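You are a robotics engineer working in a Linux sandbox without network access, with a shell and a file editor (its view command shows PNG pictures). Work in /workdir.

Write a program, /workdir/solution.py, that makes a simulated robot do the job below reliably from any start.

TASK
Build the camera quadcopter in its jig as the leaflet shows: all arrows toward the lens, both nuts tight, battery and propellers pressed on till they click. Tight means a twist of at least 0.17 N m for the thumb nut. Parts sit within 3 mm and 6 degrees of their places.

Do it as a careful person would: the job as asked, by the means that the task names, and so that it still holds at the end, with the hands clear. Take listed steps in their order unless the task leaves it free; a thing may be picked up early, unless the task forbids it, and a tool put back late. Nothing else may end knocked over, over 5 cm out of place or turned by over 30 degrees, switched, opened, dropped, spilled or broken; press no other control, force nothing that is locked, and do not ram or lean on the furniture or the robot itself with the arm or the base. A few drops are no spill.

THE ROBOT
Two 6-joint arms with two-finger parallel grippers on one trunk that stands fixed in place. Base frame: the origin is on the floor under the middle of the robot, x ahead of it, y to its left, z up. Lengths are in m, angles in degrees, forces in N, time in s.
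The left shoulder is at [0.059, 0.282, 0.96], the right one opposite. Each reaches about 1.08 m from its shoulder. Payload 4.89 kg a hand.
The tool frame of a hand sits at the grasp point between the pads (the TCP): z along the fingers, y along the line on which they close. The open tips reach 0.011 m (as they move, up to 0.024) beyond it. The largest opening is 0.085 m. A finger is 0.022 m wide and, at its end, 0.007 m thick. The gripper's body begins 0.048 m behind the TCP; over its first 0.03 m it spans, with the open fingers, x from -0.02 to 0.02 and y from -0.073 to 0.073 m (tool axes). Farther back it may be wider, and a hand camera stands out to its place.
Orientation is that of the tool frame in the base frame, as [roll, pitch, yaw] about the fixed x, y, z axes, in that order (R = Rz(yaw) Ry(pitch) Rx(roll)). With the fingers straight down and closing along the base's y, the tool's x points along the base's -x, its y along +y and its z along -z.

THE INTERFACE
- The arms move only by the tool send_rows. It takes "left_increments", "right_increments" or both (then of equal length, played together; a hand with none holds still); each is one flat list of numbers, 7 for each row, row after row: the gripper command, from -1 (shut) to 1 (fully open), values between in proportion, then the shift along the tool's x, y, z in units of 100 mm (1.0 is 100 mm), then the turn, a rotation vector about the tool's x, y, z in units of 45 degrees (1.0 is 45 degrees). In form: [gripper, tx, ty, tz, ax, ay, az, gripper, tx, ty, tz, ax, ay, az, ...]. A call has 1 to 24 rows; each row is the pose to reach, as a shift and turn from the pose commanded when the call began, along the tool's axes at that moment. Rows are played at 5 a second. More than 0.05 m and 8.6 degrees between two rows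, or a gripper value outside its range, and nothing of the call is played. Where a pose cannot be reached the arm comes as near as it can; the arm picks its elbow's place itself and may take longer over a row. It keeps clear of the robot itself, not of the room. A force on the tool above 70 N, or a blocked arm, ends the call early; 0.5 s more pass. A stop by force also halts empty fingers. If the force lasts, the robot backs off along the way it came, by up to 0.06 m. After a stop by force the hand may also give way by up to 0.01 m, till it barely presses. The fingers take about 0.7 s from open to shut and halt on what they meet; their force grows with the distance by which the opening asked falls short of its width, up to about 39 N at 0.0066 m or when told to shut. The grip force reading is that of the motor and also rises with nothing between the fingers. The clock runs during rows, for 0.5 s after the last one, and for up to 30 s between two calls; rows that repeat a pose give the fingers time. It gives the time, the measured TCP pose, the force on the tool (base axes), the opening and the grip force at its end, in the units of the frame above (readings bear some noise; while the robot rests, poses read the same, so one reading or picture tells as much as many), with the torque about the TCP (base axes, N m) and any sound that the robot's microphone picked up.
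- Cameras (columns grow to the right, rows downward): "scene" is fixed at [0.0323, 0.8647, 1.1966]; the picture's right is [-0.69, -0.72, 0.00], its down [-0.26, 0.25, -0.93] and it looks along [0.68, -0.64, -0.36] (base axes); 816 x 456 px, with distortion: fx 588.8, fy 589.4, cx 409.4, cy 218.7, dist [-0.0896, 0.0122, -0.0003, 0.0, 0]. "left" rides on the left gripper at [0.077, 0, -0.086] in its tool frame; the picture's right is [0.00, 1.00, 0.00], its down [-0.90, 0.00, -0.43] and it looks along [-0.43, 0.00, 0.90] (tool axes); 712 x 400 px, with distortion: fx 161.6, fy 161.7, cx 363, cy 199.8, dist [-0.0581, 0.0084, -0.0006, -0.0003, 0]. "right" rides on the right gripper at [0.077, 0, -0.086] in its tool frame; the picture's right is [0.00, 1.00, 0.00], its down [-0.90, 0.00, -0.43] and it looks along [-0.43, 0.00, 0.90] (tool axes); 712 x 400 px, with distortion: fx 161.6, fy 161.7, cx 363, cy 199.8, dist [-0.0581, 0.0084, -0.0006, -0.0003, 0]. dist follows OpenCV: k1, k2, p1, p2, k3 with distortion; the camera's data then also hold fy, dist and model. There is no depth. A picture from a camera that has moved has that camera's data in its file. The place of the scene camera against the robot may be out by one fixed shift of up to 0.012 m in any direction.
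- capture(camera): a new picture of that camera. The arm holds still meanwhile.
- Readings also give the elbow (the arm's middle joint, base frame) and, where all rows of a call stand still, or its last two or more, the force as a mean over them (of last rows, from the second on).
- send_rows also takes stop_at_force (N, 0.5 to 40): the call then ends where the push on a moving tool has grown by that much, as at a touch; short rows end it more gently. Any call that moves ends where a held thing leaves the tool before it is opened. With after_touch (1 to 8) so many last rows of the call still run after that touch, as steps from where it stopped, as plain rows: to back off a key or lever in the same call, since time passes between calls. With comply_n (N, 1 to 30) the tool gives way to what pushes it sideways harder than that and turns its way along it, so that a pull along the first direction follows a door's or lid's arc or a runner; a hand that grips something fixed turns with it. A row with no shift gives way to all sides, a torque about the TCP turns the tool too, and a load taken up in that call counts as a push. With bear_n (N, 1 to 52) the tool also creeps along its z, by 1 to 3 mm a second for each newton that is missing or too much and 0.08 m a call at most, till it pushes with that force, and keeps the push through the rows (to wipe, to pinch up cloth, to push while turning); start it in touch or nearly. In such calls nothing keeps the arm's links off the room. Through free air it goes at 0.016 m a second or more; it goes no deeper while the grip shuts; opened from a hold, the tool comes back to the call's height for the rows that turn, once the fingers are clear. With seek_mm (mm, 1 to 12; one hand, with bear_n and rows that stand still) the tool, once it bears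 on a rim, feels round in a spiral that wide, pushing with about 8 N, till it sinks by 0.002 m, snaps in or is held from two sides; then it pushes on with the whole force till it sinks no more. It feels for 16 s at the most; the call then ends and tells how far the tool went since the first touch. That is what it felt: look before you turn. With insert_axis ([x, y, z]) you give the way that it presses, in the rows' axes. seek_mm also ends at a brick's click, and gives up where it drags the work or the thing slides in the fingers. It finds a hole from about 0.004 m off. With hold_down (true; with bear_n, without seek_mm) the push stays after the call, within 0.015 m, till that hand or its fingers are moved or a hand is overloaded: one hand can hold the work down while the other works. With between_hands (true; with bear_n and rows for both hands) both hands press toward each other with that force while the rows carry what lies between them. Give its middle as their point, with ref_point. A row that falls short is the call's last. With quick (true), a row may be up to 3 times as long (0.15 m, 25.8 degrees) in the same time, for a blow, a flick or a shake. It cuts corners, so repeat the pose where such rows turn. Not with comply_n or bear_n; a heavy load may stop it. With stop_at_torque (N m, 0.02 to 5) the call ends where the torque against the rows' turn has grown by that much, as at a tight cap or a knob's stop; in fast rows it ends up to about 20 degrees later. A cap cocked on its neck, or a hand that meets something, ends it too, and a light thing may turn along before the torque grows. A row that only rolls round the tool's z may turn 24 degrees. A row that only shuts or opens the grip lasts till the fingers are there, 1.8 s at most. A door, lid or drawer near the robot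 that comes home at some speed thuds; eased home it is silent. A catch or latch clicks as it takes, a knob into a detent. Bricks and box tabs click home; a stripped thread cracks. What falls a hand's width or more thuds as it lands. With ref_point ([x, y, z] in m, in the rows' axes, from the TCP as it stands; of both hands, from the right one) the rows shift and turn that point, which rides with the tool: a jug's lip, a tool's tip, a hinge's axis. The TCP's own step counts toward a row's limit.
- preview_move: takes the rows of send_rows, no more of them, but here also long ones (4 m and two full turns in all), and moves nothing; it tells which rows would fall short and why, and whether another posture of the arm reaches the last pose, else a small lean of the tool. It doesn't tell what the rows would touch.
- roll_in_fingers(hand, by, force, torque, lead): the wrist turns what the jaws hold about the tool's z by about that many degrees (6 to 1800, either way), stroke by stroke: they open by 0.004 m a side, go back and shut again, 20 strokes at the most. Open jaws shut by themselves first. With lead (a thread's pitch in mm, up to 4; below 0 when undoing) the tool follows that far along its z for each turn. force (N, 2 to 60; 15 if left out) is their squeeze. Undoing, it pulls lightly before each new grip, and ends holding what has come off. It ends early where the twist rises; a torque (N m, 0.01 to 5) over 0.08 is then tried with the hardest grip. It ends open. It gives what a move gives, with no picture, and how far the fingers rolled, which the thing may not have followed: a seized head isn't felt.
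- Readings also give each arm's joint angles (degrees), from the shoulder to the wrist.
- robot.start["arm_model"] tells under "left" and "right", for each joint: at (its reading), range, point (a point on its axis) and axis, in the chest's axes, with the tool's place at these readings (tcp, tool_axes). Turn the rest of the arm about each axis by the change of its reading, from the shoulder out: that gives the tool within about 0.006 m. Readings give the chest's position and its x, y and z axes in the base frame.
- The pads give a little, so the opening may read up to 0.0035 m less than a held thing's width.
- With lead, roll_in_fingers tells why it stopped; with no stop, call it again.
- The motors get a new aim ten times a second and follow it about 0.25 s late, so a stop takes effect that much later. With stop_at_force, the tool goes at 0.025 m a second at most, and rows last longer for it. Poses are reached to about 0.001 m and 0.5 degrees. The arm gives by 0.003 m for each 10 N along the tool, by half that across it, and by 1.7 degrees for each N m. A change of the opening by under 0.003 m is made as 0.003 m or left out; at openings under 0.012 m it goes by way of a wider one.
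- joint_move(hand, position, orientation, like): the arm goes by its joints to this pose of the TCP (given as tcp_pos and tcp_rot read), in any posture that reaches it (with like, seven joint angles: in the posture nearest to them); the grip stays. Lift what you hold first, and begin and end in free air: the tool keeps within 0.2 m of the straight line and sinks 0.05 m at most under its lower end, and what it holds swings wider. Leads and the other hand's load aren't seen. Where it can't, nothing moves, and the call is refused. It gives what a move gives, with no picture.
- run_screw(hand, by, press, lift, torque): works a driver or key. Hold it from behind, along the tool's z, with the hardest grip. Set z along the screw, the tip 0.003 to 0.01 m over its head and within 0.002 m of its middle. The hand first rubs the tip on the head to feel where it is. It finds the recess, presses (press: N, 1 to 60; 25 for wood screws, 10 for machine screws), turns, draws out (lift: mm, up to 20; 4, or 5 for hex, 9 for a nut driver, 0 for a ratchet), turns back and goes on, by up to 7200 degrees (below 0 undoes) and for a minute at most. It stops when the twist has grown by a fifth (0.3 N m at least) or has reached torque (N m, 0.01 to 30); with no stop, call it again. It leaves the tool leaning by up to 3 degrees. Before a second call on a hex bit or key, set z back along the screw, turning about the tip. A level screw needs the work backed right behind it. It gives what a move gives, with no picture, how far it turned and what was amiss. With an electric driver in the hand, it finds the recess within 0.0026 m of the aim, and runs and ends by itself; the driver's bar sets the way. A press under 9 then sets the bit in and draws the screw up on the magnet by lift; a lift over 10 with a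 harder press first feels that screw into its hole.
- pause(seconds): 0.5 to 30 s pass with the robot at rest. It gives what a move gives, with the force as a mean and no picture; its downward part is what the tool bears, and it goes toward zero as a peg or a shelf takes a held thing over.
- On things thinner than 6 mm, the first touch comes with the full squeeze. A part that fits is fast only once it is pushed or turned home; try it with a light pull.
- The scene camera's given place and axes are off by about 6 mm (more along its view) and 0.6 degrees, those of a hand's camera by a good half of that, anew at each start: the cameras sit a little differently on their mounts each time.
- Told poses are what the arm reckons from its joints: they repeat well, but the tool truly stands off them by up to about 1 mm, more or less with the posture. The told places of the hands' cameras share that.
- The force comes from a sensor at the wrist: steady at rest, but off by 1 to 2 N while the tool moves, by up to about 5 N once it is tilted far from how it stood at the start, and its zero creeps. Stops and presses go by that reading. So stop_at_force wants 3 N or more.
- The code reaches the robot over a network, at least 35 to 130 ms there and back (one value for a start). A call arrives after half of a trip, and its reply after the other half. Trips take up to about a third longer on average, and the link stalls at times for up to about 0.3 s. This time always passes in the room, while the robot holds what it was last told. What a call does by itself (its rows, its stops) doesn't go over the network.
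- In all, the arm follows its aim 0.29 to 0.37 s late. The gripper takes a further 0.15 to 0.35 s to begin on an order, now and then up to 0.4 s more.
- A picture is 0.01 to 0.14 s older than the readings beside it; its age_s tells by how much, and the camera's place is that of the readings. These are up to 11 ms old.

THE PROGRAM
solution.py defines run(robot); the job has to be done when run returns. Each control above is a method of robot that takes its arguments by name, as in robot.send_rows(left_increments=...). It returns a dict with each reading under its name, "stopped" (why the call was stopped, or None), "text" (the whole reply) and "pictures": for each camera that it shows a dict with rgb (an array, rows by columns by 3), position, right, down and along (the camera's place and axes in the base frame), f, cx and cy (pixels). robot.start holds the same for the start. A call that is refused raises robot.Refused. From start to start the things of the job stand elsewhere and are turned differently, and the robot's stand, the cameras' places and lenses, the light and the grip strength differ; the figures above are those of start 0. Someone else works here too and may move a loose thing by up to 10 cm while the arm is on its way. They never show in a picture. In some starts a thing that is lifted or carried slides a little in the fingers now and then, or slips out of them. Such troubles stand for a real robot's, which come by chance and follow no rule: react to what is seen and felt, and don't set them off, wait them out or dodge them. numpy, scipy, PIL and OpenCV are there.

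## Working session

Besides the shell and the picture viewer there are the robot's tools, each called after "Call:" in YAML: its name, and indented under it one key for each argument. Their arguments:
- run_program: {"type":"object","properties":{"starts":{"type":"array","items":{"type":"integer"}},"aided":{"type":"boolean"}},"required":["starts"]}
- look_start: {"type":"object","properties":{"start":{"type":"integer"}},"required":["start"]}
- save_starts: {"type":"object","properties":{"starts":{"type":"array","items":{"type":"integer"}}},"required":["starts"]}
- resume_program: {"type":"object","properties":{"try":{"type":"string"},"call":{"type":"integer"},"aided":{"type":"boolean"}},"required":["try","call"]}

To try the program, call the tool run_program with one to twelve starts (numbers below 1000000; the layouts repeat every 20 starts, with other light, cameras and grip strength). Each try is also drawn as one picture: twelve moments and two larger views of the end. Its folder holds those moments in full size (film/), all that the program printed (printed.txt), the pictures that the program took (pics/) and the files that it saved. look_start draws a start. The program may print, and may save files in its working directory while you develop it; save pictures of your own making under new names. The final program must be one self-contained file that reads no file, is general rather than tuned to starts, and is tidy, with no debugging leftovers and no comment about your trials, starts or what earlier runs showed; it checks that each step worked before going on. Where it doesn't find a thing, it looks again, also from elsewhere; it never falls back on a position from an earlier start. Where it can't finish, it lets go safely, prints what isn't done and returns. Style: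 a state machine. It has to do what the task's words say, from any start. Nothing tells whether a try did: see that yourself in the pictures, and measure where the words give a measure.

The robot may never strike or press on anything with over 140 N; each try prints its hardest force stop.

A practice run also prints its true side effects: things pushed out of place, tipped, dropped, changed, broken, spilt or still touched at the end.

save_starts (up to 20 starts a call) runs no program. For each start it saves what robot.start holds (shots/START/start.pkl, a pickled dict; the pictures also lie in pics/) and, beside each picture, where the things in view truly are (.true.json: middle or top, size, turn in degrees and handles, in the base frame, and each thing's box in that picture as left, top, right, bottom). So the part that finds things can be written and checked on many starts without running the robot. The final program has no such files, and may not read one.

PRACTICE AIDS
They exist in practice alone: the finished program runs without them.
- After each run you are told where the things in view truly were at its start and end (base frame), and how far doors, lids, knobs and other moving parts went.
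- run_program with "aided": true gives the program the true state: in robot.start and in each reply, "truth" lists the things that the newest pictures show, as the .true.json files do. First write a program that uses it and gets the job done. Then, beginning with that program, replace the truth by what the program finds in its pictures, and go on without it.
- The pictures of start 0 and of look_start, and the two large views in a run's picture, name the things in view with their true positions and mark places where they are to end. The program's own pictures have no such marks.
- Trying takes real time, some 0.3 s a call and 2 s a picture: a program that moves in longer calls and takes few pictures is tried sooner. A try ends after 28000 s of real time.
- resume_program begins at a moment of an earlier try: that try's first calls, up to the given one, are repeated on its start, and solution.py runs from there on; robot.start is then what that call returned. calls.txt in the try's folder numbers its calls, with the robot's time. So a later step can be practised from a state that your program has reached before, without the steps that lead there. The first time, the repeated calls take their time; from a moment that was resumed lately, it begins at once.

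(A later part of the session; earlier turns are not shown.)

```bash
cd /workdir; ls dev dev/src dev/exp; wc -l dev/src/*; diff -r dev/src dev/src_bak_1950 | head -150
```

```text
dev:
batt.py
build.py
calib0.py
colours.pkl
common.py
conf.json
detect.py
edit.py
exp
fake.py
final_1145.py
found
jigs.pkl
jigs.py
labels.py
lint.py
m_jig.py
m_jig2.py
m_jig3.py
m_parts.py
m_pins.py
mounts003.pkl
ortho.py
settle.py
shape.py
shown.py
src
src_bak_0600
src_bak_1000
src_bak_1215
src_bak_1430
src_bak_1715
src_bak_1935
src_bak_1950
sum.py
t_cal.py
t_cases.py
t_draw.py
t_drop.py
t_fit.py
t_fuzz.py
t_plan.py
t_room.py
t_rum.py
t_rum_all.py
t_rum_one.py
t_survey.py
t_swing.py
t_turn.py
t_why.py
util.py
xarm.py

dev/exp:
batt1.py
cam1.py
first.py
harness.py
pop.py
prev.py
rim.py
stress.py
survey.py
twist.py
twist2.py
x1.py
x2.py

dev/src:
a_geometry.py
b_solids.py
c_hand_shape.py
c_models.py
d_edges.py
e_search.py
e_tumble.py
f_jig.py
g_motion.py
h_world.py
i_plan.py
j_look.py
k_job.py
    85 dev/src/a_geometry.py
   223 dev/src/b_solids.py
    35 dev/src/c_hand_shape.py
   169 dev/src/c_models.py
   258 dev/src/d_edges.py
   208 dev/src/e_search.py
   166 dev/src/e_tumble.py
    67 dev/src/f_jig.py
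   206 dev/src/g_motion.py
   142 dev/src/h_world.py
   414 dev/src/i_plan.py
   331 dev/src/j_look.py
   435 dev/src/k_job.py
  2739 total
diff -r dev/src/b_solids.py dev/src_bak_1950/b_solids.py
191c191
<         """For each colour that the model shows, some points of its surface that have it, each with its normal."""
---
>         """For each colour that the model shows, some points of its surface that have it."""
196,198c196
<             for i in np.flatnonzero(which >= 0):
<                 point, planes = eye + rays[i] * depth[i], self.solids[which[i]].planes
<                 points.append(np.r_[point, planes[(planes @ np.r_[point, 1]).argmax(), :3]])
---
>             points.append(eye + rays[which >= 0] * depth[which >= 0, None])
diff -r dev/src/c_models.py dev/src_bak_1950/c_models.py
14,18d13
< def bore(x, y, radius, top):
<     """The two mouths of a hole that goes right through."""
<     return [mark(circle(x, y, radius), top, "hole"), mark(circle(x, y, radius), 0, "hole", facing=-1)]
< 
< 
40c35
<                   *bore(20, 0, 2.55, 10.3), *bore(36, 0, 2.55, 10.3),
---
>                   mark(circle(20, 0, 2.55), 10.3, "hole"), mark(circle(36, 0, 2.55), 10.3, "hole"),
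48c43
<                   *bore(-STUD, 0, 3.15, 3), *bore(STUD, 0, 3.15, 3),
---
>                   *[mark(circle(STUD * side, 0, 3.15), 3, "hole") for side in (-1, 1)],
55c50
<                   *[mouth for i, j in CORNERS for mouth in bore(15.25 * i, 15.25 * j, 1.85, 9.3)],
---
>                   *[mark(circle(15.25 * i, 15.25 * j, 1.85), 9.3, "hole") for i, j in CORNERS],
69c64,65
<     return Model([prism(circle(0, 0, 6.35), 0, 26.3, "yellow", bevel=0.3, step=1), *bore(0, 0, 3.15, 26.3)])
---
>     return Model([prism(circle(0, 0, 6.35), 0, 26.3, "yellow", bevel=0.3, step=1),
>                   mark(circle(0, 0, 3.15), 26.3, "hole"), mark(circle(0, 0, 3.15), 0, "hole", facing=-1)])
74c70
<                   *bore(0, 0, 3.1, 14)])
---
>                   mark(circle(0, 0, 3.1), 14, "hole"), mark(circle(0, 0, 3.1), 0, "hole", facing=-1)])
81c77
<         solids += [*bore(STUD * side, 0, 3.2, 3.2),
---
>         solids += [mark(circle(STUD * side, 0, 3.2), 3.2, "hole"),
97c93,94
<     solids = [prism(circle(0, 0, 7), 0, 13, colour, step=1), *bore(0, 0, 2.55, 13)]
---
>     solids = [prism(circle(0, 0, 7), 0, 13, colour, step=1),
>               mark(circle(0, 0, 2.55), 13, "hole"), mark(circle(0, 0, 2.55), 0, "hole", facing=-1)]
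diff -r dev/src/e_tumble.py dev/src_bak_1950/e_tumble.py
56d55
<     BASE, UNSEEN = 0.3, 0.3
61c60
<         self.points, self.normals = np.hsplit(np.vstack(list(patches.values())) - np.r_[kind.model.centre, 0, 0, 0], 2)
---
>         self.points = np.vstack(list(patches.values())) - kind.model.centre
68c67
<         weights, unseen = np.full(total.shape[1:], 0.3, np.float32), np.ones(total.shape[1:], bool)
---
>         weights = np.full(total.shape[1:], 0.3, np.float32)
78d76
<                 unseen[near[rows], k] = False
80d77
<         total[:, unseen] = -self.UNSEEN
90,91c87
<             gains = volume.ravel()[np.ravel_multi_index((self.layers, *cells), volume.shape, mode="clip")]
<             matches[rows] = (gains * (self.BASE + 4 * (1 - self.BASE) * (rotations[rows, 2] @ self.normals.T).clip(0))).mean(1)
---
>             matches[rows] = volume.ravel()[np.ravel_multi_index((self.layers, *cells), volume.shape, mode="clip")].mean(1)
```

```bash
cd /workdir; cat dev/src/e_tumble.py; cat /tmp/x3.py
```

```text
from e_search import *  # DEV


# ---------------------------------------------------------------- finding a part that may lie any way up

QUARTER_TURNS = Rotation.create_group("O").as_matrix()


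class Surprise:
    """How much better each colour explains the pixels of a view than the known things do. Past the table's rim none does."""

    def __init__(self, view, colours, known, box, rim):
        pixels = view.project(np.array(list(itertools.product(*np.linspace(*box, 5).T))))
        self.view, self.low = view, np.clip(pixels.min(0), 0, view.size - 2).astype(int)
        high = np.clip(pixels.max(0), self.low + 2, view.size).astype(int)
        grid = np.stack(np.meshgrid(*map(np.arange, self.low, high)), -1)
        self.rays, self.shape, tints = view.rays(grid), grid.shape[:2], view.tint_at(grid)
        self.depth = (view.eye[2] - box[0][2]) / np.maximum(-self.rays[:, 2], 1e-3)
        expected = np.full(len(self.rays), "table", "U6")
        for model, pose in view.screens + [(thing.model, thing.pose) for thing in known]:
            rows, self.depth[rows], expected[rows] = self.cover(model, pose)
        near = {colour: ndimage.maximum_filter((expected == colour).reshape(self.shape), 7 if colour == "hand" else 3)
                for colour in set(expected)}
        self.depth[near.pop("hand", np.zeros(self.shape, bool)).ravel()] = 0
        explained = np.max([CHANCES[colour][tints] * patch for colour, patch in near.items()] + [0 * tints], axis=0)
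        most = inset(rim, view.eye + self.rays * self.depth[:, None]) > 0
        self.gains = {colour: np.minimum((CHANCES[colour][tints] - explained).ravel(), most, dtype=np.float32) for colour in colours}

    def cover(self, model, pose):
        """The pixels at which a model would stand in front of all that is known, with its depth and colour there."""
        to_centre = apply(pose, model.centre) - self.view.eye
        rows = np.flatnonzero(to_centre @ to_centre - (self.rays @ to_centre) ** 2 < model.radius ** 2)
        depth, which, face = model.cast(apply(inverse(pose), self.view.eye), self.rays[rows] @ pose[:3, :3])
        front = depth < self.depth[rows]
        return rows[front], depth[front], model.colours(which, face)[front]

    def credit(self, model, pose):
        """The area that a model at a pose explains better than it was, less that which it explains worse."""
        rows, depth, colours = self.cover(model, pose)
        areas = (depth * (self.rays[rows] @ self.view.pose[:3, 2]) ** 1.5) ** 2 / self.view.focal.prod()
        return sum(areas[colours == colour] @ gains[rows[colours == colour]] for colour, gains in self.gains.items())

    def seen(self, points):
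        """Those of the points that no known thing hides, and their pixels."""
        pixels = np.rint(self.view.project(points) - self.low).astype(int)
        rows = np.flatnonzero(((pixels >= 0) & (pixels < self.shape[::-1])).all(1))
        cells = pixels[rows, 1] * self.shape[1] + pixels[rows, 0]
        clear = np.linalg.norm(points[rows] - self.view.eye, axis=1) < self.depth[cells] + MM
        return rows[clear], cells[clear]


class Rummage:
    """A search through all poses of one kind within a box over the table."""

    STEP = 2.5 * MM
    BASE, UNSEEN = 0.3, 0.3

    def __init__(self, kind, views, known, centre, half, rim):
        self.kind, self.views, self.known, self.table = kind, views, known, centre[2]
        self.chance, patches = np.random.default_rng(0), kind.model.patches
        self.points, self.normals = np.hsplit(np.vstack(list(patches.values())) - np.r_[kind.model.centre, 0, 0, 0], 2)
        self.layers = np.repeat(np.arange(len(patches)), [len(points) for points in patches.values()])
        floor, heights = plan_grid(centre, half, self.STEP).transpose(1, 0, 2), np.arange(-1, 48) * self.STEP
        self.low, spots = floor[0, 0] + heights[0] * Z, floor.reshape(-1, 3)
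        box = floor[0, 0], floor[-1, -1] + heights[-1] * Z
        self.surprises = {view: Surprise(view, patches, known, box, rim) for view in views}
        total = np.zeros((len(patches), len(spots), len(heights)), np.float32)
        weights, unseen = np.full(total.shape[1:], 0.3, np.float32), np.ones(total.shape[1:], bool)
        for view, surprise in self.surprises.items():
            slant = np.linalg.norm((spots - view.eye)[:, :2], axis=1) / (view.eye[2] - self.table)
            near = np.flatnonzero(slant < 1.4)
            weight = (1 + slant[near] ** 2) ** -2
            weights[near] += 0.4 * weight[:, None]
            for k, height in enumerate(heights):
                rows, cells = surprise.seen(spots[near] + height * Z)
                total[:, near[rows], k] += weight[rows] * [gains[cells] for gains in surprise.gains.values()]
                weights[near[rows], k] += 0.6 * weight[rows]
                unseen[near[rows], k] = False
        total /= weights
        total[:, unseen] = -self.UNSEEN
        self.volume = total.reshape(len(patches), *floor.shape[:2], len(heights))
        self.volume[:, inset(rim, floor) < 0] = -1
        self.volume[:, [0, -1]] = self.volume[:, :, [0, -1]] = self.volume[..., [0, -1]] = -0.5

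    def match(self, volume, rotations, centres):
        matches = np.empty(len(centres))
        for rows in (slice(start, start + 1000) for start in range(0, len(centres), 1000)):
            places = self.points @ rotations[rows].transpose(0, 2, 1) + (centres[rows] - self.low)[:, None]
            cells = np.moveaxis((places / self.STEP + 0.5).astype(np.int32), -1, 0)
            gains = volume.ravel()[np.ravel_multi_index((self.layers, *cells), volume.shape, mode="clip")]
            matches[rows] = (gains * (self.BASE + 4 * (1 - self.BASE) * (rotations[rows, 2] @ self.normals.T).clip(0))).mean(1)
        return matches

    def climb(self, volume, rotations, centres, strides, keep=None, freedom=1):
        """Let poses wander uphill by random strides. Gives the best of them, in order."""
        matches = self.match(volume, rotations, centres)
        levers = np.sqrt(np.sum(self.points ** 2) / len(self.points) - np.mean(self.points ** 2, axis=0))
        for stride in strides:
            steps = self.chance.normal(size=(2, len(centres), 3)) * stride * self.chance.uniform(0.1, 1, (2, len(centres), 1))
            tried = rotations @ Rotation.from_rotvec(freedom * steps[0] / levers).as_matrix(), centres + steps[1]
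            better = (tried_matches := self.match(volume, *tried)) > matches
            rotations[better], centres[better], matches[better] = tried[0][better], tried[1][better], tried_matches[better]
        best = np.argsort(-matches)[:keep]
        return rotations[best], centres[best]

    def distinct(self, rotations, centres, count):
        """The first few poses that differ from one another."""
        ahead = rotations[:, :, 0] * bool(self.kind.period)
        ahead = ahead if self.kind.period == 360 else (ahead[:, :, None] * ahead[:, None]).reshape(-1, 9)
        traits, chosen = np.c_[centres / 0.012, rotations[:, :, 2] / 0.6, ahead / 0.6], []
        for i, trait in enumerate(traits):
            if len(chosen) < count and np.all(np.linalg.norm(traits[chosen] - trait, axis=1) > 1):
                chosen.append(i)
        return rotations[chosen], centres[chosen]

    def swarm(self, count, freedom):
        """The best of many poses that are thrown at the clues and may turn about the axes that freedom picks."""
        clues = np.argpartition(-self.volume.ravel(), 3000)[:3000]
        odds = self.volume.ravel()[clues].astype(float).clip(0.01) ** 3
        layers, *cells = np.unravel_index(self.chance.choice(clues, count, p=odds / odds.sum()), self.volume.shape)
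        anchors = (self.chance.random((count, len(self.layers))) * (layers[:, None] == self.layers)).argmax(1)
        rotations = Rotation.from_rotvec(self.chance.normal(0, 9, (count, 3)) * freedom).as_matrix()
        centres = self.low + np.transpose(cells) * self.STEP - np.einsum("nij,nj->ni", rotations, self.points[anchors])
        size, blurred = 0.3 * self.kind.model.radius, ndimage.gaussian_filter(self.volume, (0, 1.2, 1.2, 1.2))
        for rounds, stride, keep in ((8, size, count // 4), (20, size / 2, count // 12), (50, 2 * MM, None)):
            rotations, centres = self.climb(blurred, rotations, centres, [stride] * rounds, keep, freedom)
        return self.distinct(rotations, centres, 8)

    def poses(self):
        """The poses that fit the colours best: upright ones, and free ones that are tried on all their sides."""
        rotations, centres = self.swarm(12000, 1)
        axis = np.eye(3)[np.abs(rotations[0, 2]).argmax()]
        level = align(rotations[0] @ axis * np.sign(rotations[0, 2] @ axis), Z) @ rotations[0] @ QUARTER_TURNS
        groups = [self.swarm(3000, Z), self.climb(self.volume, level, np.tile(centres[0], (len(level), 1)), []),
                  self.climb(self.volume, (rotations[:, None] @ QUARTER_TURNS).reshape(-1, 3, 3),
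                             np.repeat(centres, len(level), 0), np.geomspace(3 * MM, MM, 120))]
        return [frame(rotation, centre - rotation @ self.kind.model.centre)
                for group in groups for rotation, centre in zip(*self.distinct(*group, 14))]

    def weigh(self, thing, views):
        """The colours and the edges that a thing accounts for, and how far it is from resting on anything."""
        outlines = [Outline(view, thing.model, thing.pose, screens_near(thing, self.known)).measure(1.5) for view in views]
        return (np.mean([self.surprises[view].credit(thing.model, thing.pose) for view in views]),
                (support(outlines) - 0.3) * sum(outline.trust.sum() for outline in outlines) / len(views),
                abs(hover(thing, self.known, self.table)))

    def best(self, hints):
        """The likeliest thing, at one of the hinted poses or any other, if there is a likely one."""
        things, weights = [], []
        for pose in [*hints, *self.poses()]:
            views = best_views(self.views, apply(pose, self.kind.model.centre), 5)
            thing = views and refine(Thing(self.kind.model, pose, self.kind), views, self.known, self.table, (6, 4, 3, 2, 1.5))
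            weight = thing and thing.quality > DOUBTFUL and self.weigh(thing, views)
            if weight and fits_in(grounded(thing, self.known, self.table), self.known, self.table):
                things.append(thing)
                weights.append(weight)
        self.tried = []  # DEV
        if not things:
            return None
        colours, edges, gaps = np.transpose(weights)
        merits = (2 * colours / max(colours.max(), 0.15 * self.kind.model.radius ** 2) + 0.7 * edges / max(edges.max(), 1) - 0.07 * np.minimum(gaps / MM, 5)
                  + [0.08 * (tilt(thing.pose) < 30) for thing in things])
        self.tried = sorted(zip(merits, weights, things), key=lambda t: -t[0])  # DEV
        note("rummage", self.kind.name, [(round(float(m), 2), round(t.quality, 2), round(c[0] * 1e6), round(tilt(t.pose))) for m, c, t in self.tried[:4]])  # DEV
        best = merits.argmax()
        return things[best] if colours[best] > 0 or things[best].quality > PLAUSIBLE else None
import sys; sys.path[:0]=['/workdir/dev']
from t_rum import *
import re,os
bad=[l.split()[0] for l in open('/tmp/base_arm.txt') if 'BAD' in l and os.path.exists('/tmp/cases/'+l.split()[0]+'.pkl')]
m0=Rummage.match; d0=Rummage.distinct
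def match(self,volume,rot,cen): return m0(self,volume,rot,cen)-self.K*np.maximum(0,np.abs(rot[:,2,0])-.42)
Rummage.match=match
Rummage.distinct=lambda s,r,c,n:d0(s,r,c,100)
for par in eval(sys.argv[1]):
  Rummage.BASE,Rummage.UNSEEN,Rummage.K=par; out=[]
  for nm in bad:
    name,true,ck,R=pickle.load(open(f'/tmp/cases/{nm}.pkl','rb')); kind=KINDS[name]
    un=lambda L:[Thing(KINDS[n].model if n in KINDS else LEAFLET,T,KINDS.get(n)) for n,T,q in L]
    known=[Thing(JIG,ck['jig'])]+un(ck['fixtures']+ck['seated']+ck['loose']); V=views(R,range(len(R)),ck['jig']); c=apply(true,kind.model.centre)
    r=Rummage(kind,V,known,np.r_[c[:2]+.01,ck['jig'][2,3]],1.5*kind.model.radius+.03,ck['rim'])
    m=lambda p:r.match(r.volume,p[None,:3,:3],apply(p,kind.model.centre)[None])[0]
    P=[frame(a,b-a@kind.model.centre) for a,b in zip(*r.swarm(12000,1))]; d=np.array([np.abs(apply(p,kind.model.vertices)-apply(true,kind.model.vertices)).max()/MM for p in P]); top=P[0]
    ro,ce=r.climb(r.volume,true[None,:3,:3].copy(),c[None].copy(),[2*MM]*100); cl=frame(ro[0],ce[0]-ro[0]@kind.model.centre)
    tt=Thing(kind.model,top,kind)
    print(par,nm[8:],'near %.0f@%d/%d true %.2f top %.2f h%.0f/%.0f sl%.2f t%.0f ov%.2f dxy %.0f dyaw %.0f'%(d.min(),d.argmin(),len(d),m(cl),m(top),(tt.centre[2]-r.table)/MM,(c[2]-r.table)/MM,top[2,0],tilt(top),overlap(tt,known),np.linalg.norm((tt.centre-c)[:2])/MM,wrap(heading(top)-heading(true))),flush=True)
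```

```bash
cd /workdir; cat dev/src/i_plan.py
```

```text
from h_world import *  # DEV


# ---------------------------------------------------------------- how each part is held, and where it goes

class Grip:
    """A way to hold a part: how the tool is turned in the part's frame, and where the fingertips end (mm)."""

    def __init__(self, rotation, tip, width, cost, pitch=0):
        self.tool = frame(rotation, tip * MM - tip_reach(width * MM) * rotation[:, 2])
        self.width, self.pitch, self.cost = width * MM, pitch, cost
        self.down = -Z


def grip_from_above(spot, width, yaw, pitch, cost, aside=0.0):
    """A grip whose pads reach down to a spot (mm), turned by yaw and pitched about their line."""
    rotation = turn(Z, yaw) @ DOWN @ turn(Y, pitch)
    rising = rotation[:, 0] * np.sign(rotation[2, 0])
    tip = np.array(spot) + aside * rotation[:, 0] + rising * (6, 6, 11.2)
    return Grip(rotation, tip, width, cost + abs(pitch) / 12, abs(pitch))


def grips(spots, width, yaws, cost=0.0, pitches=(0, 12, 24, 36), aside=0.0):
    """Grips at each of the spots, the earlier spots preferred."""
    return [grip_from_above(spot, width, yaw, pitch, cost + 0.25 * rank, aside) for rank, spot in enumerate(spots)
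            for yaw in yaws for pitch in sorted({sign * p for p in pitches for sign in (-1, 1)})]


ONE, ACROSS, SQUARE, ROUND = (0,), (0, 180), (0, 90, 180, 270), range(0, 360, 20)
BOARD_GRIPS = grips([(0, 0, 1.5), (0, 0, 3.5)], 40.2, ACROSS) + grips([(0, 0, 1.5), (0, 0, 3.5)], 40.2, (90, 270), 0.5)
HUB_GRIPS = grips([(0, 0, 1.5), (0, 0, 3.5), (0, 0, 5.5)], 14, ONE) + grips([(0, 0, 8.8)], 14, (0, 45, 90, 135), 4, (0, 20))
GRIPS = {ARM: grips([(x, 0, low) for low in (1.5, 3.5) for x in (47, 42, 80, 30, 68)], 15.8, ACROSS)
              + grips([(MOTOR, 0, 14)], 29.4, ROUND, 4),
         CLAMP: grips([(x, 0, low) for x in (3, -3, 15, -15, 28, -28) for low in (-3, -1, 0.6)], 56.2, ACROSS)
                + grips([(66, 0, 4)], 26.6, SQUARE, 4),
         SPEED: BOARD_GRIPS, FLIGHT: BOARD_GRIPS, GREEN: HUB_GRIPS, ORANGE: HUB_GRIPS,
         LENS: grips([(0, 0, 10), (0, 0, 13)], 19.6, ACROSS),
         SLEEVE: [grip for aside, cost in ((-4, 0), (4, 0), (0, 3)) for grip in grips([(0, 0, 11)], 12.7, ONE, cost, aside=aside)],
         DECK: grips([(0, 0, -2.5), (0, 0, 0.5), (6, 0, 0.5), (-6, 0, 0.5), (0, 0, 3)], 36.6, ACROSS),
         NUT: grips([(0, 0, 8.5), (0, 0, 5)], 24.6, ONE, pitches=(0, 3, 12, 24, 36)),
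         BATTERY: grips([(0, 0, 10), (8, 0, 10), (-8, 0, 10)], 29.6, ONE) + grips([(0, 0, 10)], 56.4, (90,), 4)}


def presses(top):
    """Ways to press on a part's top: the fingertips, a little apart, leave room for a shaft."""
    return [grip_from_above((0, 0, top), 8, 0, pitch, 0, 5 * np.sign(pitch)) for pitch in (0, 12, -12, 24, -24, 36, -36)]


PRESSES = {BATTERY: presses(22.3), GREEN: presses(13), ORANGE: presses(13)}
DRAGS = [grip_from_above((0, 0, 0), 0, yaw, pitch, 0, 3 * np.sign(pitch)) for yaw in range(0, 360, 30) for pitch in (0, 15, -15, 30, -30)]

# The faces by which a part can be pinched from any side, the better ones first: the spot between them, their axis, the width.
BOARD_FACES = [(offset * along + 4.6 * Z, axis, 40.2) for offset in (0, -11, 11) for along, axis in ((X, Y), (Y, X))]
HUB_FACES = [((0, 0, 6.5), Y, 14), ((0, 0, 10.7), X, 14), ((0, 4.5, 6.5), Z, 13), ((0, -4.5, 6.5), Z, 13),
             ((0, 0, 2.3), Y, 14), ((0, 0, 0.6), X, 14), ((25, 0, 5), Y, 15.8), ((25, 0, 5), Z, 4.5), ((43, 0, 5), Z, 2)]
FACES = {ARM: [((80, 0, 5), Y, 15.8), ((MOTOR, 0, 19), Y, 29.4), ((MOTOR, 0, 19), X, 29.4), ((75, 0, 5), Z, 10.3),
               ((40, 0, 5), Z, 10.3), ((40, 0, 5), Y, 15.8)],
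         CLAMP: [((x, 0, 1.5), Y, 56.2) for x in (3, -42, 66)] + [((-28, y, 1.5), Z, 3) for y in (-21, 21)],
         DECK: [((x, 0, 1.6), Y, 36.4) for x in (0, -44, 60)] + [((-40, y, 1.6), Z, 3.2) for y in (-11, 11)],
         SPEED: BOARD_FACES, FLIGHT: BOARD_FACES, GREEN: HUB_FACES, ORANGE: HUB_FACES,
         LENS: [((0, 0, 11), Y, 19.6), ((5.2, 0, 13.7), X, 29.9), ((0, 0, 11), Z, 22)],
         SLEEVE: [((0, 0, 13), Y, 12.7), ((0, 0, 20), Y, 12.7), ((0, 0, 13.15), Z, 26.3)],
         NUT: [((0, 0, 9), Y, 24.6), ((0, 0, 7), Z, 14)],
         BATTERY: [((x, 0, 11), Y, 29.6) for x in (0, -14, 14)] + [((0, 0, 11), X, 56.4), ((0, 0, 11.3), Z, 22.7), ((14, 0, 11.3), Z, 22.7)]}

# Directions that may point down, in the tool frame, when a part is let go; and errors that the outcome has to bear.
LEANS = np.array([(pitch, roll) for pitch in range(-70, 71, 5) for roll in (0, -25, 25, -50, 50)])
SPILLS = np.array([turn(Y, pitch) @ turn(X, roll) @ Z for pitch, roll in LEANS])
WOBBLES = np.array([np.eye(3)] + [turn(axis, 8) for axis in (X, -X, Y, -Y)])


@functools.lru_cache(maxsize=None)
def pinches(kind):
    """Grips from all round, each with the way down at which letting go leaves the part nearest to upright."""
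    model, found = kind.model, []
    for (rank, (spot, axis, width)), sign, angle, depth, aside in itertools.product(
            enumerate(FACES[kind]), (1, -1), range(0, 360, 15), (1.5, 4, 8), (0, -6, 6, -9.5, 9.5)):
        rotation = align(Y, sign * axis) @ turn(Y, angle)
        grip = Grip(rotation, spot + rotation @ (aside, 0, depth), width, 3 / depth + (aside / 8) ** 2 + max(0, rank - 3))
        shapes = [hand_shape(round(width + spare)) for spare in (2.6, 9)]
        if min(shape.nearest(apply(inverse(grip.tool), model.skin), MM) for shape in shapes) < 0.4 * MM:
            continue
        downs = SPILLS @ rotation.T
        hand = apply(grip.tool, np.vstack([shapes[0].vertices, WRIST.vertices]))
        room = (downs @ model.vertices.T).max(1) - (downs @ hand.T).max(1)
        rests = model.settled(SPILLS @ WOBBLES @ rotation.T)
        askew = np.degrees(np.arccos(np.clip(-rests[..., 2], -1, 1))).max(0)
        fall = np.maximum(0, model.stature(downs) - model.stature(rests[0])) / MM
        costs = 4 * (askew > 5) + askew / 15 + 0.9 * np.sqrt(fall) + (LEANS / (45, 25)) ** 2 @ (1, 1) + np.where(room > MM, 0, np.inf)
        if costs.min() < np.inf:
            grip.down, grip.cost = downs[costs.argmin()], grip.cost + costs.min()
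            found.append(grip)
    return found


class Step:
    """One part to be fitted, and its seat in the jig.

    It meets its guides at `entry` over the seat, may come to rest at `rest` over it, and is felt down to `sink` below it (mm).
    It rides on the part of the step `carrier`, if not on the jig; the parts of the steps that it `covers` lie open till then.
    """

    def __init__(self, stage, kind, seat, entry, rest=1.6, sink=3.0, yaw=0.0, turns=None, pitch=36, carrier=None, covers=()):
        self.stage, self.kind, self.pitch = stage, kind, pitch
        self.entry, self.rest, self.sink = entry * MM, rest * MM, sink * MM
        self.seat, self.turns = frame(turn(Z, yaw), np.array(seat) * MM), turns or kind.spins
        self.carrier, self.covers, self.part = carrier, covers, None

    def place(self, world):
        return (self.carrier.part if self.carrier else world.jig).pose @ self.seat

    def holds(self, pose, seat):
        """Whether a part at this pose sits on the seat, if not yet fast."""
        off = difference(pose @ frame(origin=self.kind.model.centre), seat @ frame(origin=self.kind.model.centre))
        twist = np.degrees(abs(off[5])) if self.kind.period and not self.carrier else 0
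        return np.linalg.norm(off[:2]) < 3 * MM and -6 * MM < off[2] < self.rest + 2 * MM and max(tilt(pose), twist) < 7


def leaflet_steps():
    arms = [Step(1, ARM, (0, 0, 18), 9.5, yaw=np.degrees(np.arctan2(j, i))) for i, j in CORNERS]
    camera = Step(4, LENS, (66, 0, 31.5), 8.2, sink=0.3)
    return [*arms,
            Step(2, CLAMP, (0, 0, 28.4), 43.6, covers=arms),
            Step(3, SPEED, (0, 0, 31.5), 21),
            camera,
            Step(5, FLIGHT, (0, 0, 40.8), 12),
            *[Step(6, SLEEVE, (STUD * side, 0, 31.5), 40.5, rest=4.5) for side in (-1, 1)],
            Step(7, DECK, (0, 0, 57.8), 14.2, covers=[camera]),
            *[Step(8, NUT, (STUD * side, 0, 61), 11, rest=6.5, pitch=3) for side in (-1, 1)],
            Step(9, BATTERY, (0, 0, 61), 8, rest=6.8),
            *[Step(10, ORANGE if i == j else GREEN, (MOTOR, 0, 29.5), 14.5, rest=3.5, turns=range(0, 360, 30), carrier=arm)
              for (i, j), arm in zip(CORNERS, arms)]]


# ---------------------------------------------------------------- choosing what to do next

ASKEW = 25    # degrees of tilt from which a part may be mistaken, or may topple
STEEP = 55    # degrees of tilt from which a part has to be stood up before it can be fitted
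APPROACH = 26 * MM    # the last stretch to a part, which the fingers go along their length


class Access:
    """A hand with a grip on a part at some pose: what it costs, how wide the fingers may open, what is in the way."""

    def __init__(self, hand, grip, pose, cost):
        self.hand, self.grip, self.pose, self.cost = hand, grip, pose, cost
        self.tool = pose @ grip.tool
        self.opening, self.blockers = None, None


class Move:
    """A part's way from where it lies to a step's seat or, with no step, to a free place on the table."""

    def __init__(self, part, cost, taking, leaving, step=None):
        self.part, self.cost, self.taking, self.leaving, self.step = part, cost, taking, leaving, step
        self.hand = taking.hand


class Planner:
    """Finds hands, grips and free places by which a part can be taken and put."""

    BLOCKED, DETOUR, FRESH, BALKED = 8, 4, 2, 2.5    # costs: a thing in the way, a stop on the way, a new look, a grip that failed

    def __init__(self, world):
        self.world, self.steps = world, leaflet_steps()
        self.seen = set()     # the parts measured from near by since the last move, each with the hand that did so
        self.misfit = None    # a part that lies on its seat, but has to be put on anew
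        self.shunned = []     # places that seemed free, but where a part could not be put down
        self.balked = []      # poses of the tool at which a part could not be taken

    def due(self):
        """The open steps of the earliest stage that has any."""
        todo = [step for step in self.steps if not step.part]
        return [step for step in todo if step.stage == todo[0].stage]

    def reachable(self, grip_list, poses, rise=0.03, hands=None, approach=0.0):
        """Every hand and grip that reaches one of the (pose, cost) pairs, from above and from behind too; the cheapest first."""
        options, pairs = [], list(itertools.product(poses, grip_list))
        tools = np.array([pose @ grip.tool for (pose, _), grip in pairs])
        lean = np.degrees(np.arccos(np.clip(-tools[:, 2, 2], -1, 1)))
        for hand in hands or self.world.hands:
            slack, roll = hand.posture(tools)
            for nearby in (frame(origin=rise * Z) @ tools, tools @ frame(origin=-approach * Z)):
                slack = np.minimum(slack, hand.posture(nearby)[0])
            strain = lean / 30 + np.maximum(0, 1 - slack / 0.05) + np.maximum(0, abs(roll) - 120) / 60 + abs(roll) / 1000
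            options += [Access(hand, pairs[i][1], pairs[i][0][0], pairs[i][0][1] + strain[i])
                        for i in np.flatnonzero((slack > 3 * MM) & (lean < 73))]
        return sorted(options, key=lambda access: access.cost)

    def check(self, access, part, margins):
        """Whether the fingers have room, if need be once loose things are cleared away; completes the access."""
        if access.blockers is None:
            world, tool, width = self.world, access.tool, access.grip.width
            access.blockers, shut, best = [], access.hand.bodies(tool, width), np.inf
            standing, within = world.things(part, *world.loose), 0.15 + 0.35 * np.hypot(*tool[:2, 2])
            if world.leeway(shut) < 0.2 * MM or world.room(shut[:1], world.cloud(standing, tool[:3, 3], 0.04), MM) < 0.4 * MM:
                access.cost = np.inf
                return False
            fixed = world.cloud(standing, tool[:3, 3], within + 0.1)
            loose = {thing: world.cloud([thing], tool[:3, 3], within) for thing in world.loose if thing is not part}
            for rank, margin in enumerate(margins):
                bodies = shut[:1] + access.hand.bodies(tool, width + 2 * margin)
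                rooms = {thing: world.room(bodies, cloud, 3 * MM) for thing, cloud in loose.items() if len(cloud)}
                blockers = [thing for thing, room in rooms.items() if room < 0.6 * MM]
                room = min([world.room(bodies, fixed, 3 * MM)] + [rooms[thing] for thing in rooms if thing not in blockers])
                cost = 0.4 * rank + 0.3 * (3 - room / MM) + self.BLOCKED * len(blockers)
                if room > 0.4 * MM and cost < best and world.leeway(bodies) > 0:
                    best, access.opening, access.blockers = cost, width + 2 * margin, blockers
                if best < 0.4 * (rank + 1):
                    break
            access.cost += best
        return access.cost < np.inf

    def in_the_way(self, part, pose, rise):
        """The loose things that a part would meet on its way straight up from a pose."""
        bodies = [(part.model, shifted(pose, lift * Z)) for lift in np.arange(rise, 0.045, 0.003)]
        return [thing for thing in self.world.loose if thing is not part
                and self.world.room(bodies, self.world.cloud([thing]), 2 * MM) < 1.5 * MM]

    def takings(self, part, pose=None, grip_list=None):
        poses = [((part.pose if pose is None else pose) @ twin, 0) for twin in part.kind.twins]
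        accesses = self.reachable(grip_list or GRIPS[part.kind], poses, approach=APPROACH)
        for access in accesses:
            access.cost += self.FRESH * ((part, access.hand) not in self.seen)
            access.cost += self.BALKED * sum(np.abs((access.tool - tool) * [4, 4, 4, 80]).max() < 1 for tool in self.balked)
        return sorted(accesses, key=lambda access: access.cost)

    def can_take(self, access, part):
        return self.check(access, part, (5 * MM, 3.5 * MM, 2.2 * MM))

    def can_leave(self, access, part):
        return self.check(access, part, (3 * MM, 1.8 * MM))

    def seatings(self, step):
        seat = step.place(self.world)
        poses = [(seat @ frame(turn(Z, yaw)), 0.02 * abs(wrap(2 * yaw)) * bool(step.carrier)) for yaw in step.turns]
        return self.reachable([grip for grip in GRIPS[step.kind] if grip.pitch <= step.pitch], poses, step.entry + 6 * MM)

    def cheapest(self, accesses, usable, part, limit=np.inf):
        """The access that costs least once its room is counted, if any is usable below the limit."""
        best = None
        for access in accesses:
            if access.cost < limit - 0.3 and usable(access, part) and access.cost < limit:
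                best, limit = access, access.cost
        return best

    def best_move(self, part, takings, leavings, step=None):
        """The cheapest way, if any, to take a part and leave it again with one hand and grip."""
        best, limit, groups = None, np.inf, {}
        for side, accesses in enumerate((takings, leavings)):
            for access in accesses:
                groups.setdefault((access.hand, access.grip), ([], []))[side].append(access)
        pairs = [(grip.cost + ends[0][0].cost + ends[1][0].cost, grip, *ends)
                 for (_, grip), ends in groups.items() if all(ends)]
        for least, grip, takings, leavings in sorted(pairs, key=lambda pair: pair[0]):
            if least > limit - 0.3:
                break
            taking = self.cheapest(takings, self.can_take, part, limit - grip.cost)
            leaving = taking and self.cheapest(leavings, self.can_leave, part, limit - grip.cost - taking.cost)
            if leaving:
                limit = grip.cost + taking.cost + leaving.cost
                best = Move(part, limit, taking, leaving, step)
        return best

    def free_places(self, part, down=-Z):
        """(pose, cost) pairs at which a part could stand on the bare table with this direction of its own pointing down."""
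        world, step, places = self.world, 5 * MM, []
        grid = plan_grid(world.jig.pose[:3, 3], (0.45, 0.7), step)

        def cells(points):
            return tuple(np.clip(np.rint((points[..., k] - grid[0, 0, k]) / step), 0, grid.shape[1 - k] - 1).astype(int)
                         for k in (1, 0))

        bare = inset(world.rim, grid) > 0.015
        bare[cells(world.cloud(world.things(part)))] = False
        room, spots = ndimage.distance_transform_edt(bare) * step, grid[::4, ::4].reshape(-1, 3)
        detour = sum(np.linalg.norm((spots - end)[:, :2], axis=1) for end in (part.centre, world.jig.pose[:3, 3]))
        strain = np.maximum(0, np.mean([np.linalg.norm((spots - hand.base)[:, :2], axis=1) for hand in world.hands], 0) - 0.66)
        strain += sum(0.5 * (np.linalg.norm((spots - place)[:, :2], axis=1) < 0.1) for place in self.shunned)
        for yaw in range(0, 360, 30):
            pose = lying(part.model, turn(Z, yaw) @ align(down, -Z))
            least = room[cells(spots[:, None] + apply(pose, part.model.skin[::7]))].min(1)
            costs = 2 * detour + 12 * strain + 60 * np.maximum(0, 0.045 - least)
            good = np.flatnonzero(least > 0.019)
            places += [(shifted(pose, spots[i]), costs[i]) for i in good[np.argsort(costs[good])][:150:3]]
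        return sorted(places, key=lambda place: place[1])

    def relay(self, part, takings, onward=None):
        """A move to a free place; with onward (accesses to a seat), one from which the part can go on to that seat."""
        best, tries = None, 0
        for pose, cost in self.free_places(part) if self.cheapest(takings, self.can_take, part) else ():
            if best and (tries > 12 or cost > best.cost):
                break
            move = self.best_move(part, takings, self.reachable(GRIPS[part.kind], [(pose, cost)]))
            if move and onward:
                sequel = self.best_move(part, self.takings(part, pose), onward)
                move.cost += sequel.cost - self.FRESH if sequel else np.inf
            tries += bool(best)
            if move and move.cost < (best.cost if best else np.inf):
                best = move
        return best

    def leaving_for(self, part, taking):
        """The best access by which a part, once taken so, can be left on a free place."""
        leavings = self.reachable([taking.grip], self.free_places(part, taking.grip.down), hands=[taking.hand])
        return self.cheapest(leavings, self.can_leave, part, self.BLOCKED + 4)

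    def putting_down(self, move):
        """A move that takes the part now held to a free place instead, and to another one if it was bound for one."""
        self.shunned += [] if move.step else [move.leaving.tool[:3, 3]]
        leaving = self.leaving_for(move.part, move.taking)
        return leaving and not leaving.blockers and Move(move.part, leaving.cost, move.taking, leaving)

    def turning(self, part):
        """A move that leaves a part on a free place, as near upright as one grip can turn it."""
        takings = self.takings(part, grip_list=pinches(part.kind))
        for taking in takings:
            taking.cost += taking.grip.cost
        takings.sort(key=lambda taking: taking.cost)
        for _ in range(12):
            taking = self.cheapest(takings, self.can_take, part)
            leaving = taking and self.leaving_for(part, taking)
            if leaving or not taking:
                return leaving and Move(part, taking.cost + leaving.cost, taking, leaving)
            takings = [other for other in takings if other.hand is not taking.hand
                       or angle_between(other.grip.tool[:3, 2], taking.grip.tool[:3, 2]) > 5 or other.grip.down @ taking.grip.down < 0.99]
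        return None

    def ways_out(self, part):
        """Level shifts that would bring a part into the open without running it into anything, the best first."""
        world, ways = self.world, []
        cloud = world.cloud(world.things(part), part.centre, part.model.radius + 0.08)
        cloud = cloud[cloud[:, 2] > part.skin[:, 2].min() + 2 * MM]
        for yaw in range(0, 360, 15):
            shifts = np.outer(np.arange(0, 0.06, 0.004), turn(Z, yaw) @ X)
            rooms = np.array([world.room([(part.model, shifted(part.pose, shift))], cloud, 0.02) for shift in shifts])
            passable = np.logical_and.accumulate((rooms > min(rooms[0], 0) - MM) & (inset(world.rim, part.centre + shifts) > 0.02))
            gains = (rooms - rooms[0] - 0.1 * np.linalg.norm(shifts, axis=1)) * passable
            ways += [(gains.max(), shifts[gains.argmax()])] * int(gains.max() > 2 * MM)
        return [shift for _, shift in sorted(ways, key=lambda way: -way[0])]

    def dragging(self, part):
        """A move that draws a part into the open, with the shut fingertips on its top."""
        def clear_way(access, part):
            stations = [Access(access.hand, access.grip, shifted(access.pose, share * shift - MM * Z), 0) for share in np.linspace(0, 1, 9)]
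            return all(access.hand.reaches(station.tool) and self.check(station, part, [MM]) and not station.blockers for station in stations)

        for shift in self.ways_out(part)[:8]:
            offsets, way = (part.skin - part.centre)[:, :2], unit(shift[:2])
            spots = [share * (offsets @ way).max() * way for share in (0, 0.4, 0.75)]
            tops = [part.skin[(part.skin[:, 2] - 1.5 * np.linalg.norm(offsets - spot, axis=1)).argmax()] for spot in spots]
            taking = self.cheapest(self.reachable(DRAGS, [(frame(origin=top), rank) for rank, top in enumerate(tops)]), clear_way, part)
            if taking:
                leaving = Access(taking.hand, taking.grip, shifted(part.pose, shift), 0)
                taking.opening, taking.blockers, leaving.blockers = 0.0, [], []
                return Move(part, taking.cost, taking, leaving)
        return None

    def clearing(self, part):
        """A move that gets a part out of the way."""
        return tilt(part.pose) < STEEP and self.relay(part, self.takings(part)) or self.turning(part) or self.dragging(part)

    def shut_in(self, move):
        """The loose things that could hardly be got at any more once a part is on its seat."""
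        if not move.step:
            return []
        outline = cKDTree(apply(move.leaving.pose, move.part.model.skin)[:, :2])
        return [thing for thing in self.world.loose if thing is not move.part
                and (outline.query(thing.centre[:2])[0] < 0.035 or outline.query(thing.skin[:, :2])[0].min() < 5 * MM)]

    def unhindered(self, move, waiting=()):
        """The move itself or, if loose things hinder it, a move that clears one of them away."""
        if not move:
            return None
        part, blockers = move.part, move.taking.blockers + move.leaving.blockers
        nuisances = self.in_the_way(part, part.pose, 4 * MM) + self.in_the_way(part, move.leaving.pose, 0) + self.shut_in(move)
        for thing in blockers + nuisances:
            clearing = thing not in waiting and self.unhindered(self.clearing(thing), (*waiting, part))
            if clearing:
                return clearing
        return None if blockers else move

    def staying(self, step):
        """A move of no length, if a loose part has come to lie on a step's seat."""
        for part in (part for part in self.world.loose if part.kind is step.kind and part is not self.misfit):
            seatings = self.seatings(step) if self.world.on_jig(part) else []
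            near = [access for access in seatings if step.holds(part.pose, access.pose)]
            leaving = self.cheapest(near, self.can_leave, part)
            if leaving:
                return Move(part, 0, leaving, leaving, step)
        return None

    def next_move(self):
        """The move that does most for one of the steps that are due, if there is one."""
        return next(filter(None, itertools.chain(map(self.staying, self.due()), map(self.move_for, self.due()))), None)

    def move_for(self, step):
        """The move that brings a step nearest to being done, if there is one."""
        world, seatings = self.world, self.seatings(step)
        strays = [thing for thing in world.loose if world.on_jig(thing)]
        for stray in strays:
            move = (stray.kind is not step.kind or tilt(stray.pose) > ASKEW) and self.unhindered(self.clearing(stray))
            if move:
                return move
        parts = [part for part in world.loose if part.kind is step.kind]
        takings = {part: self.takings(part) for part in parts if tilt(part.pose) < STEEP}
        moves = list(filter(None, (self.best_move(part, takings[part], seatings, step) for part in takings)))
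        if min((move.cost for move in moves), default=np.inf) > self.FRESH + self.DETOUR + 2:
            for move in filter(None, (self.relay(part, takings[part], seatings) for part in takings)):
                move.cost += self.DETOUR
                moves.append(move)
        moves.sort(key=lambda move: (move.part not in strays, move.cost))
        moves = itertools.chain(moves, map(self.turning, parts), map(self.dragging, parts))
        return next(filter(None, map(self.unhindered, moves)), None)
```

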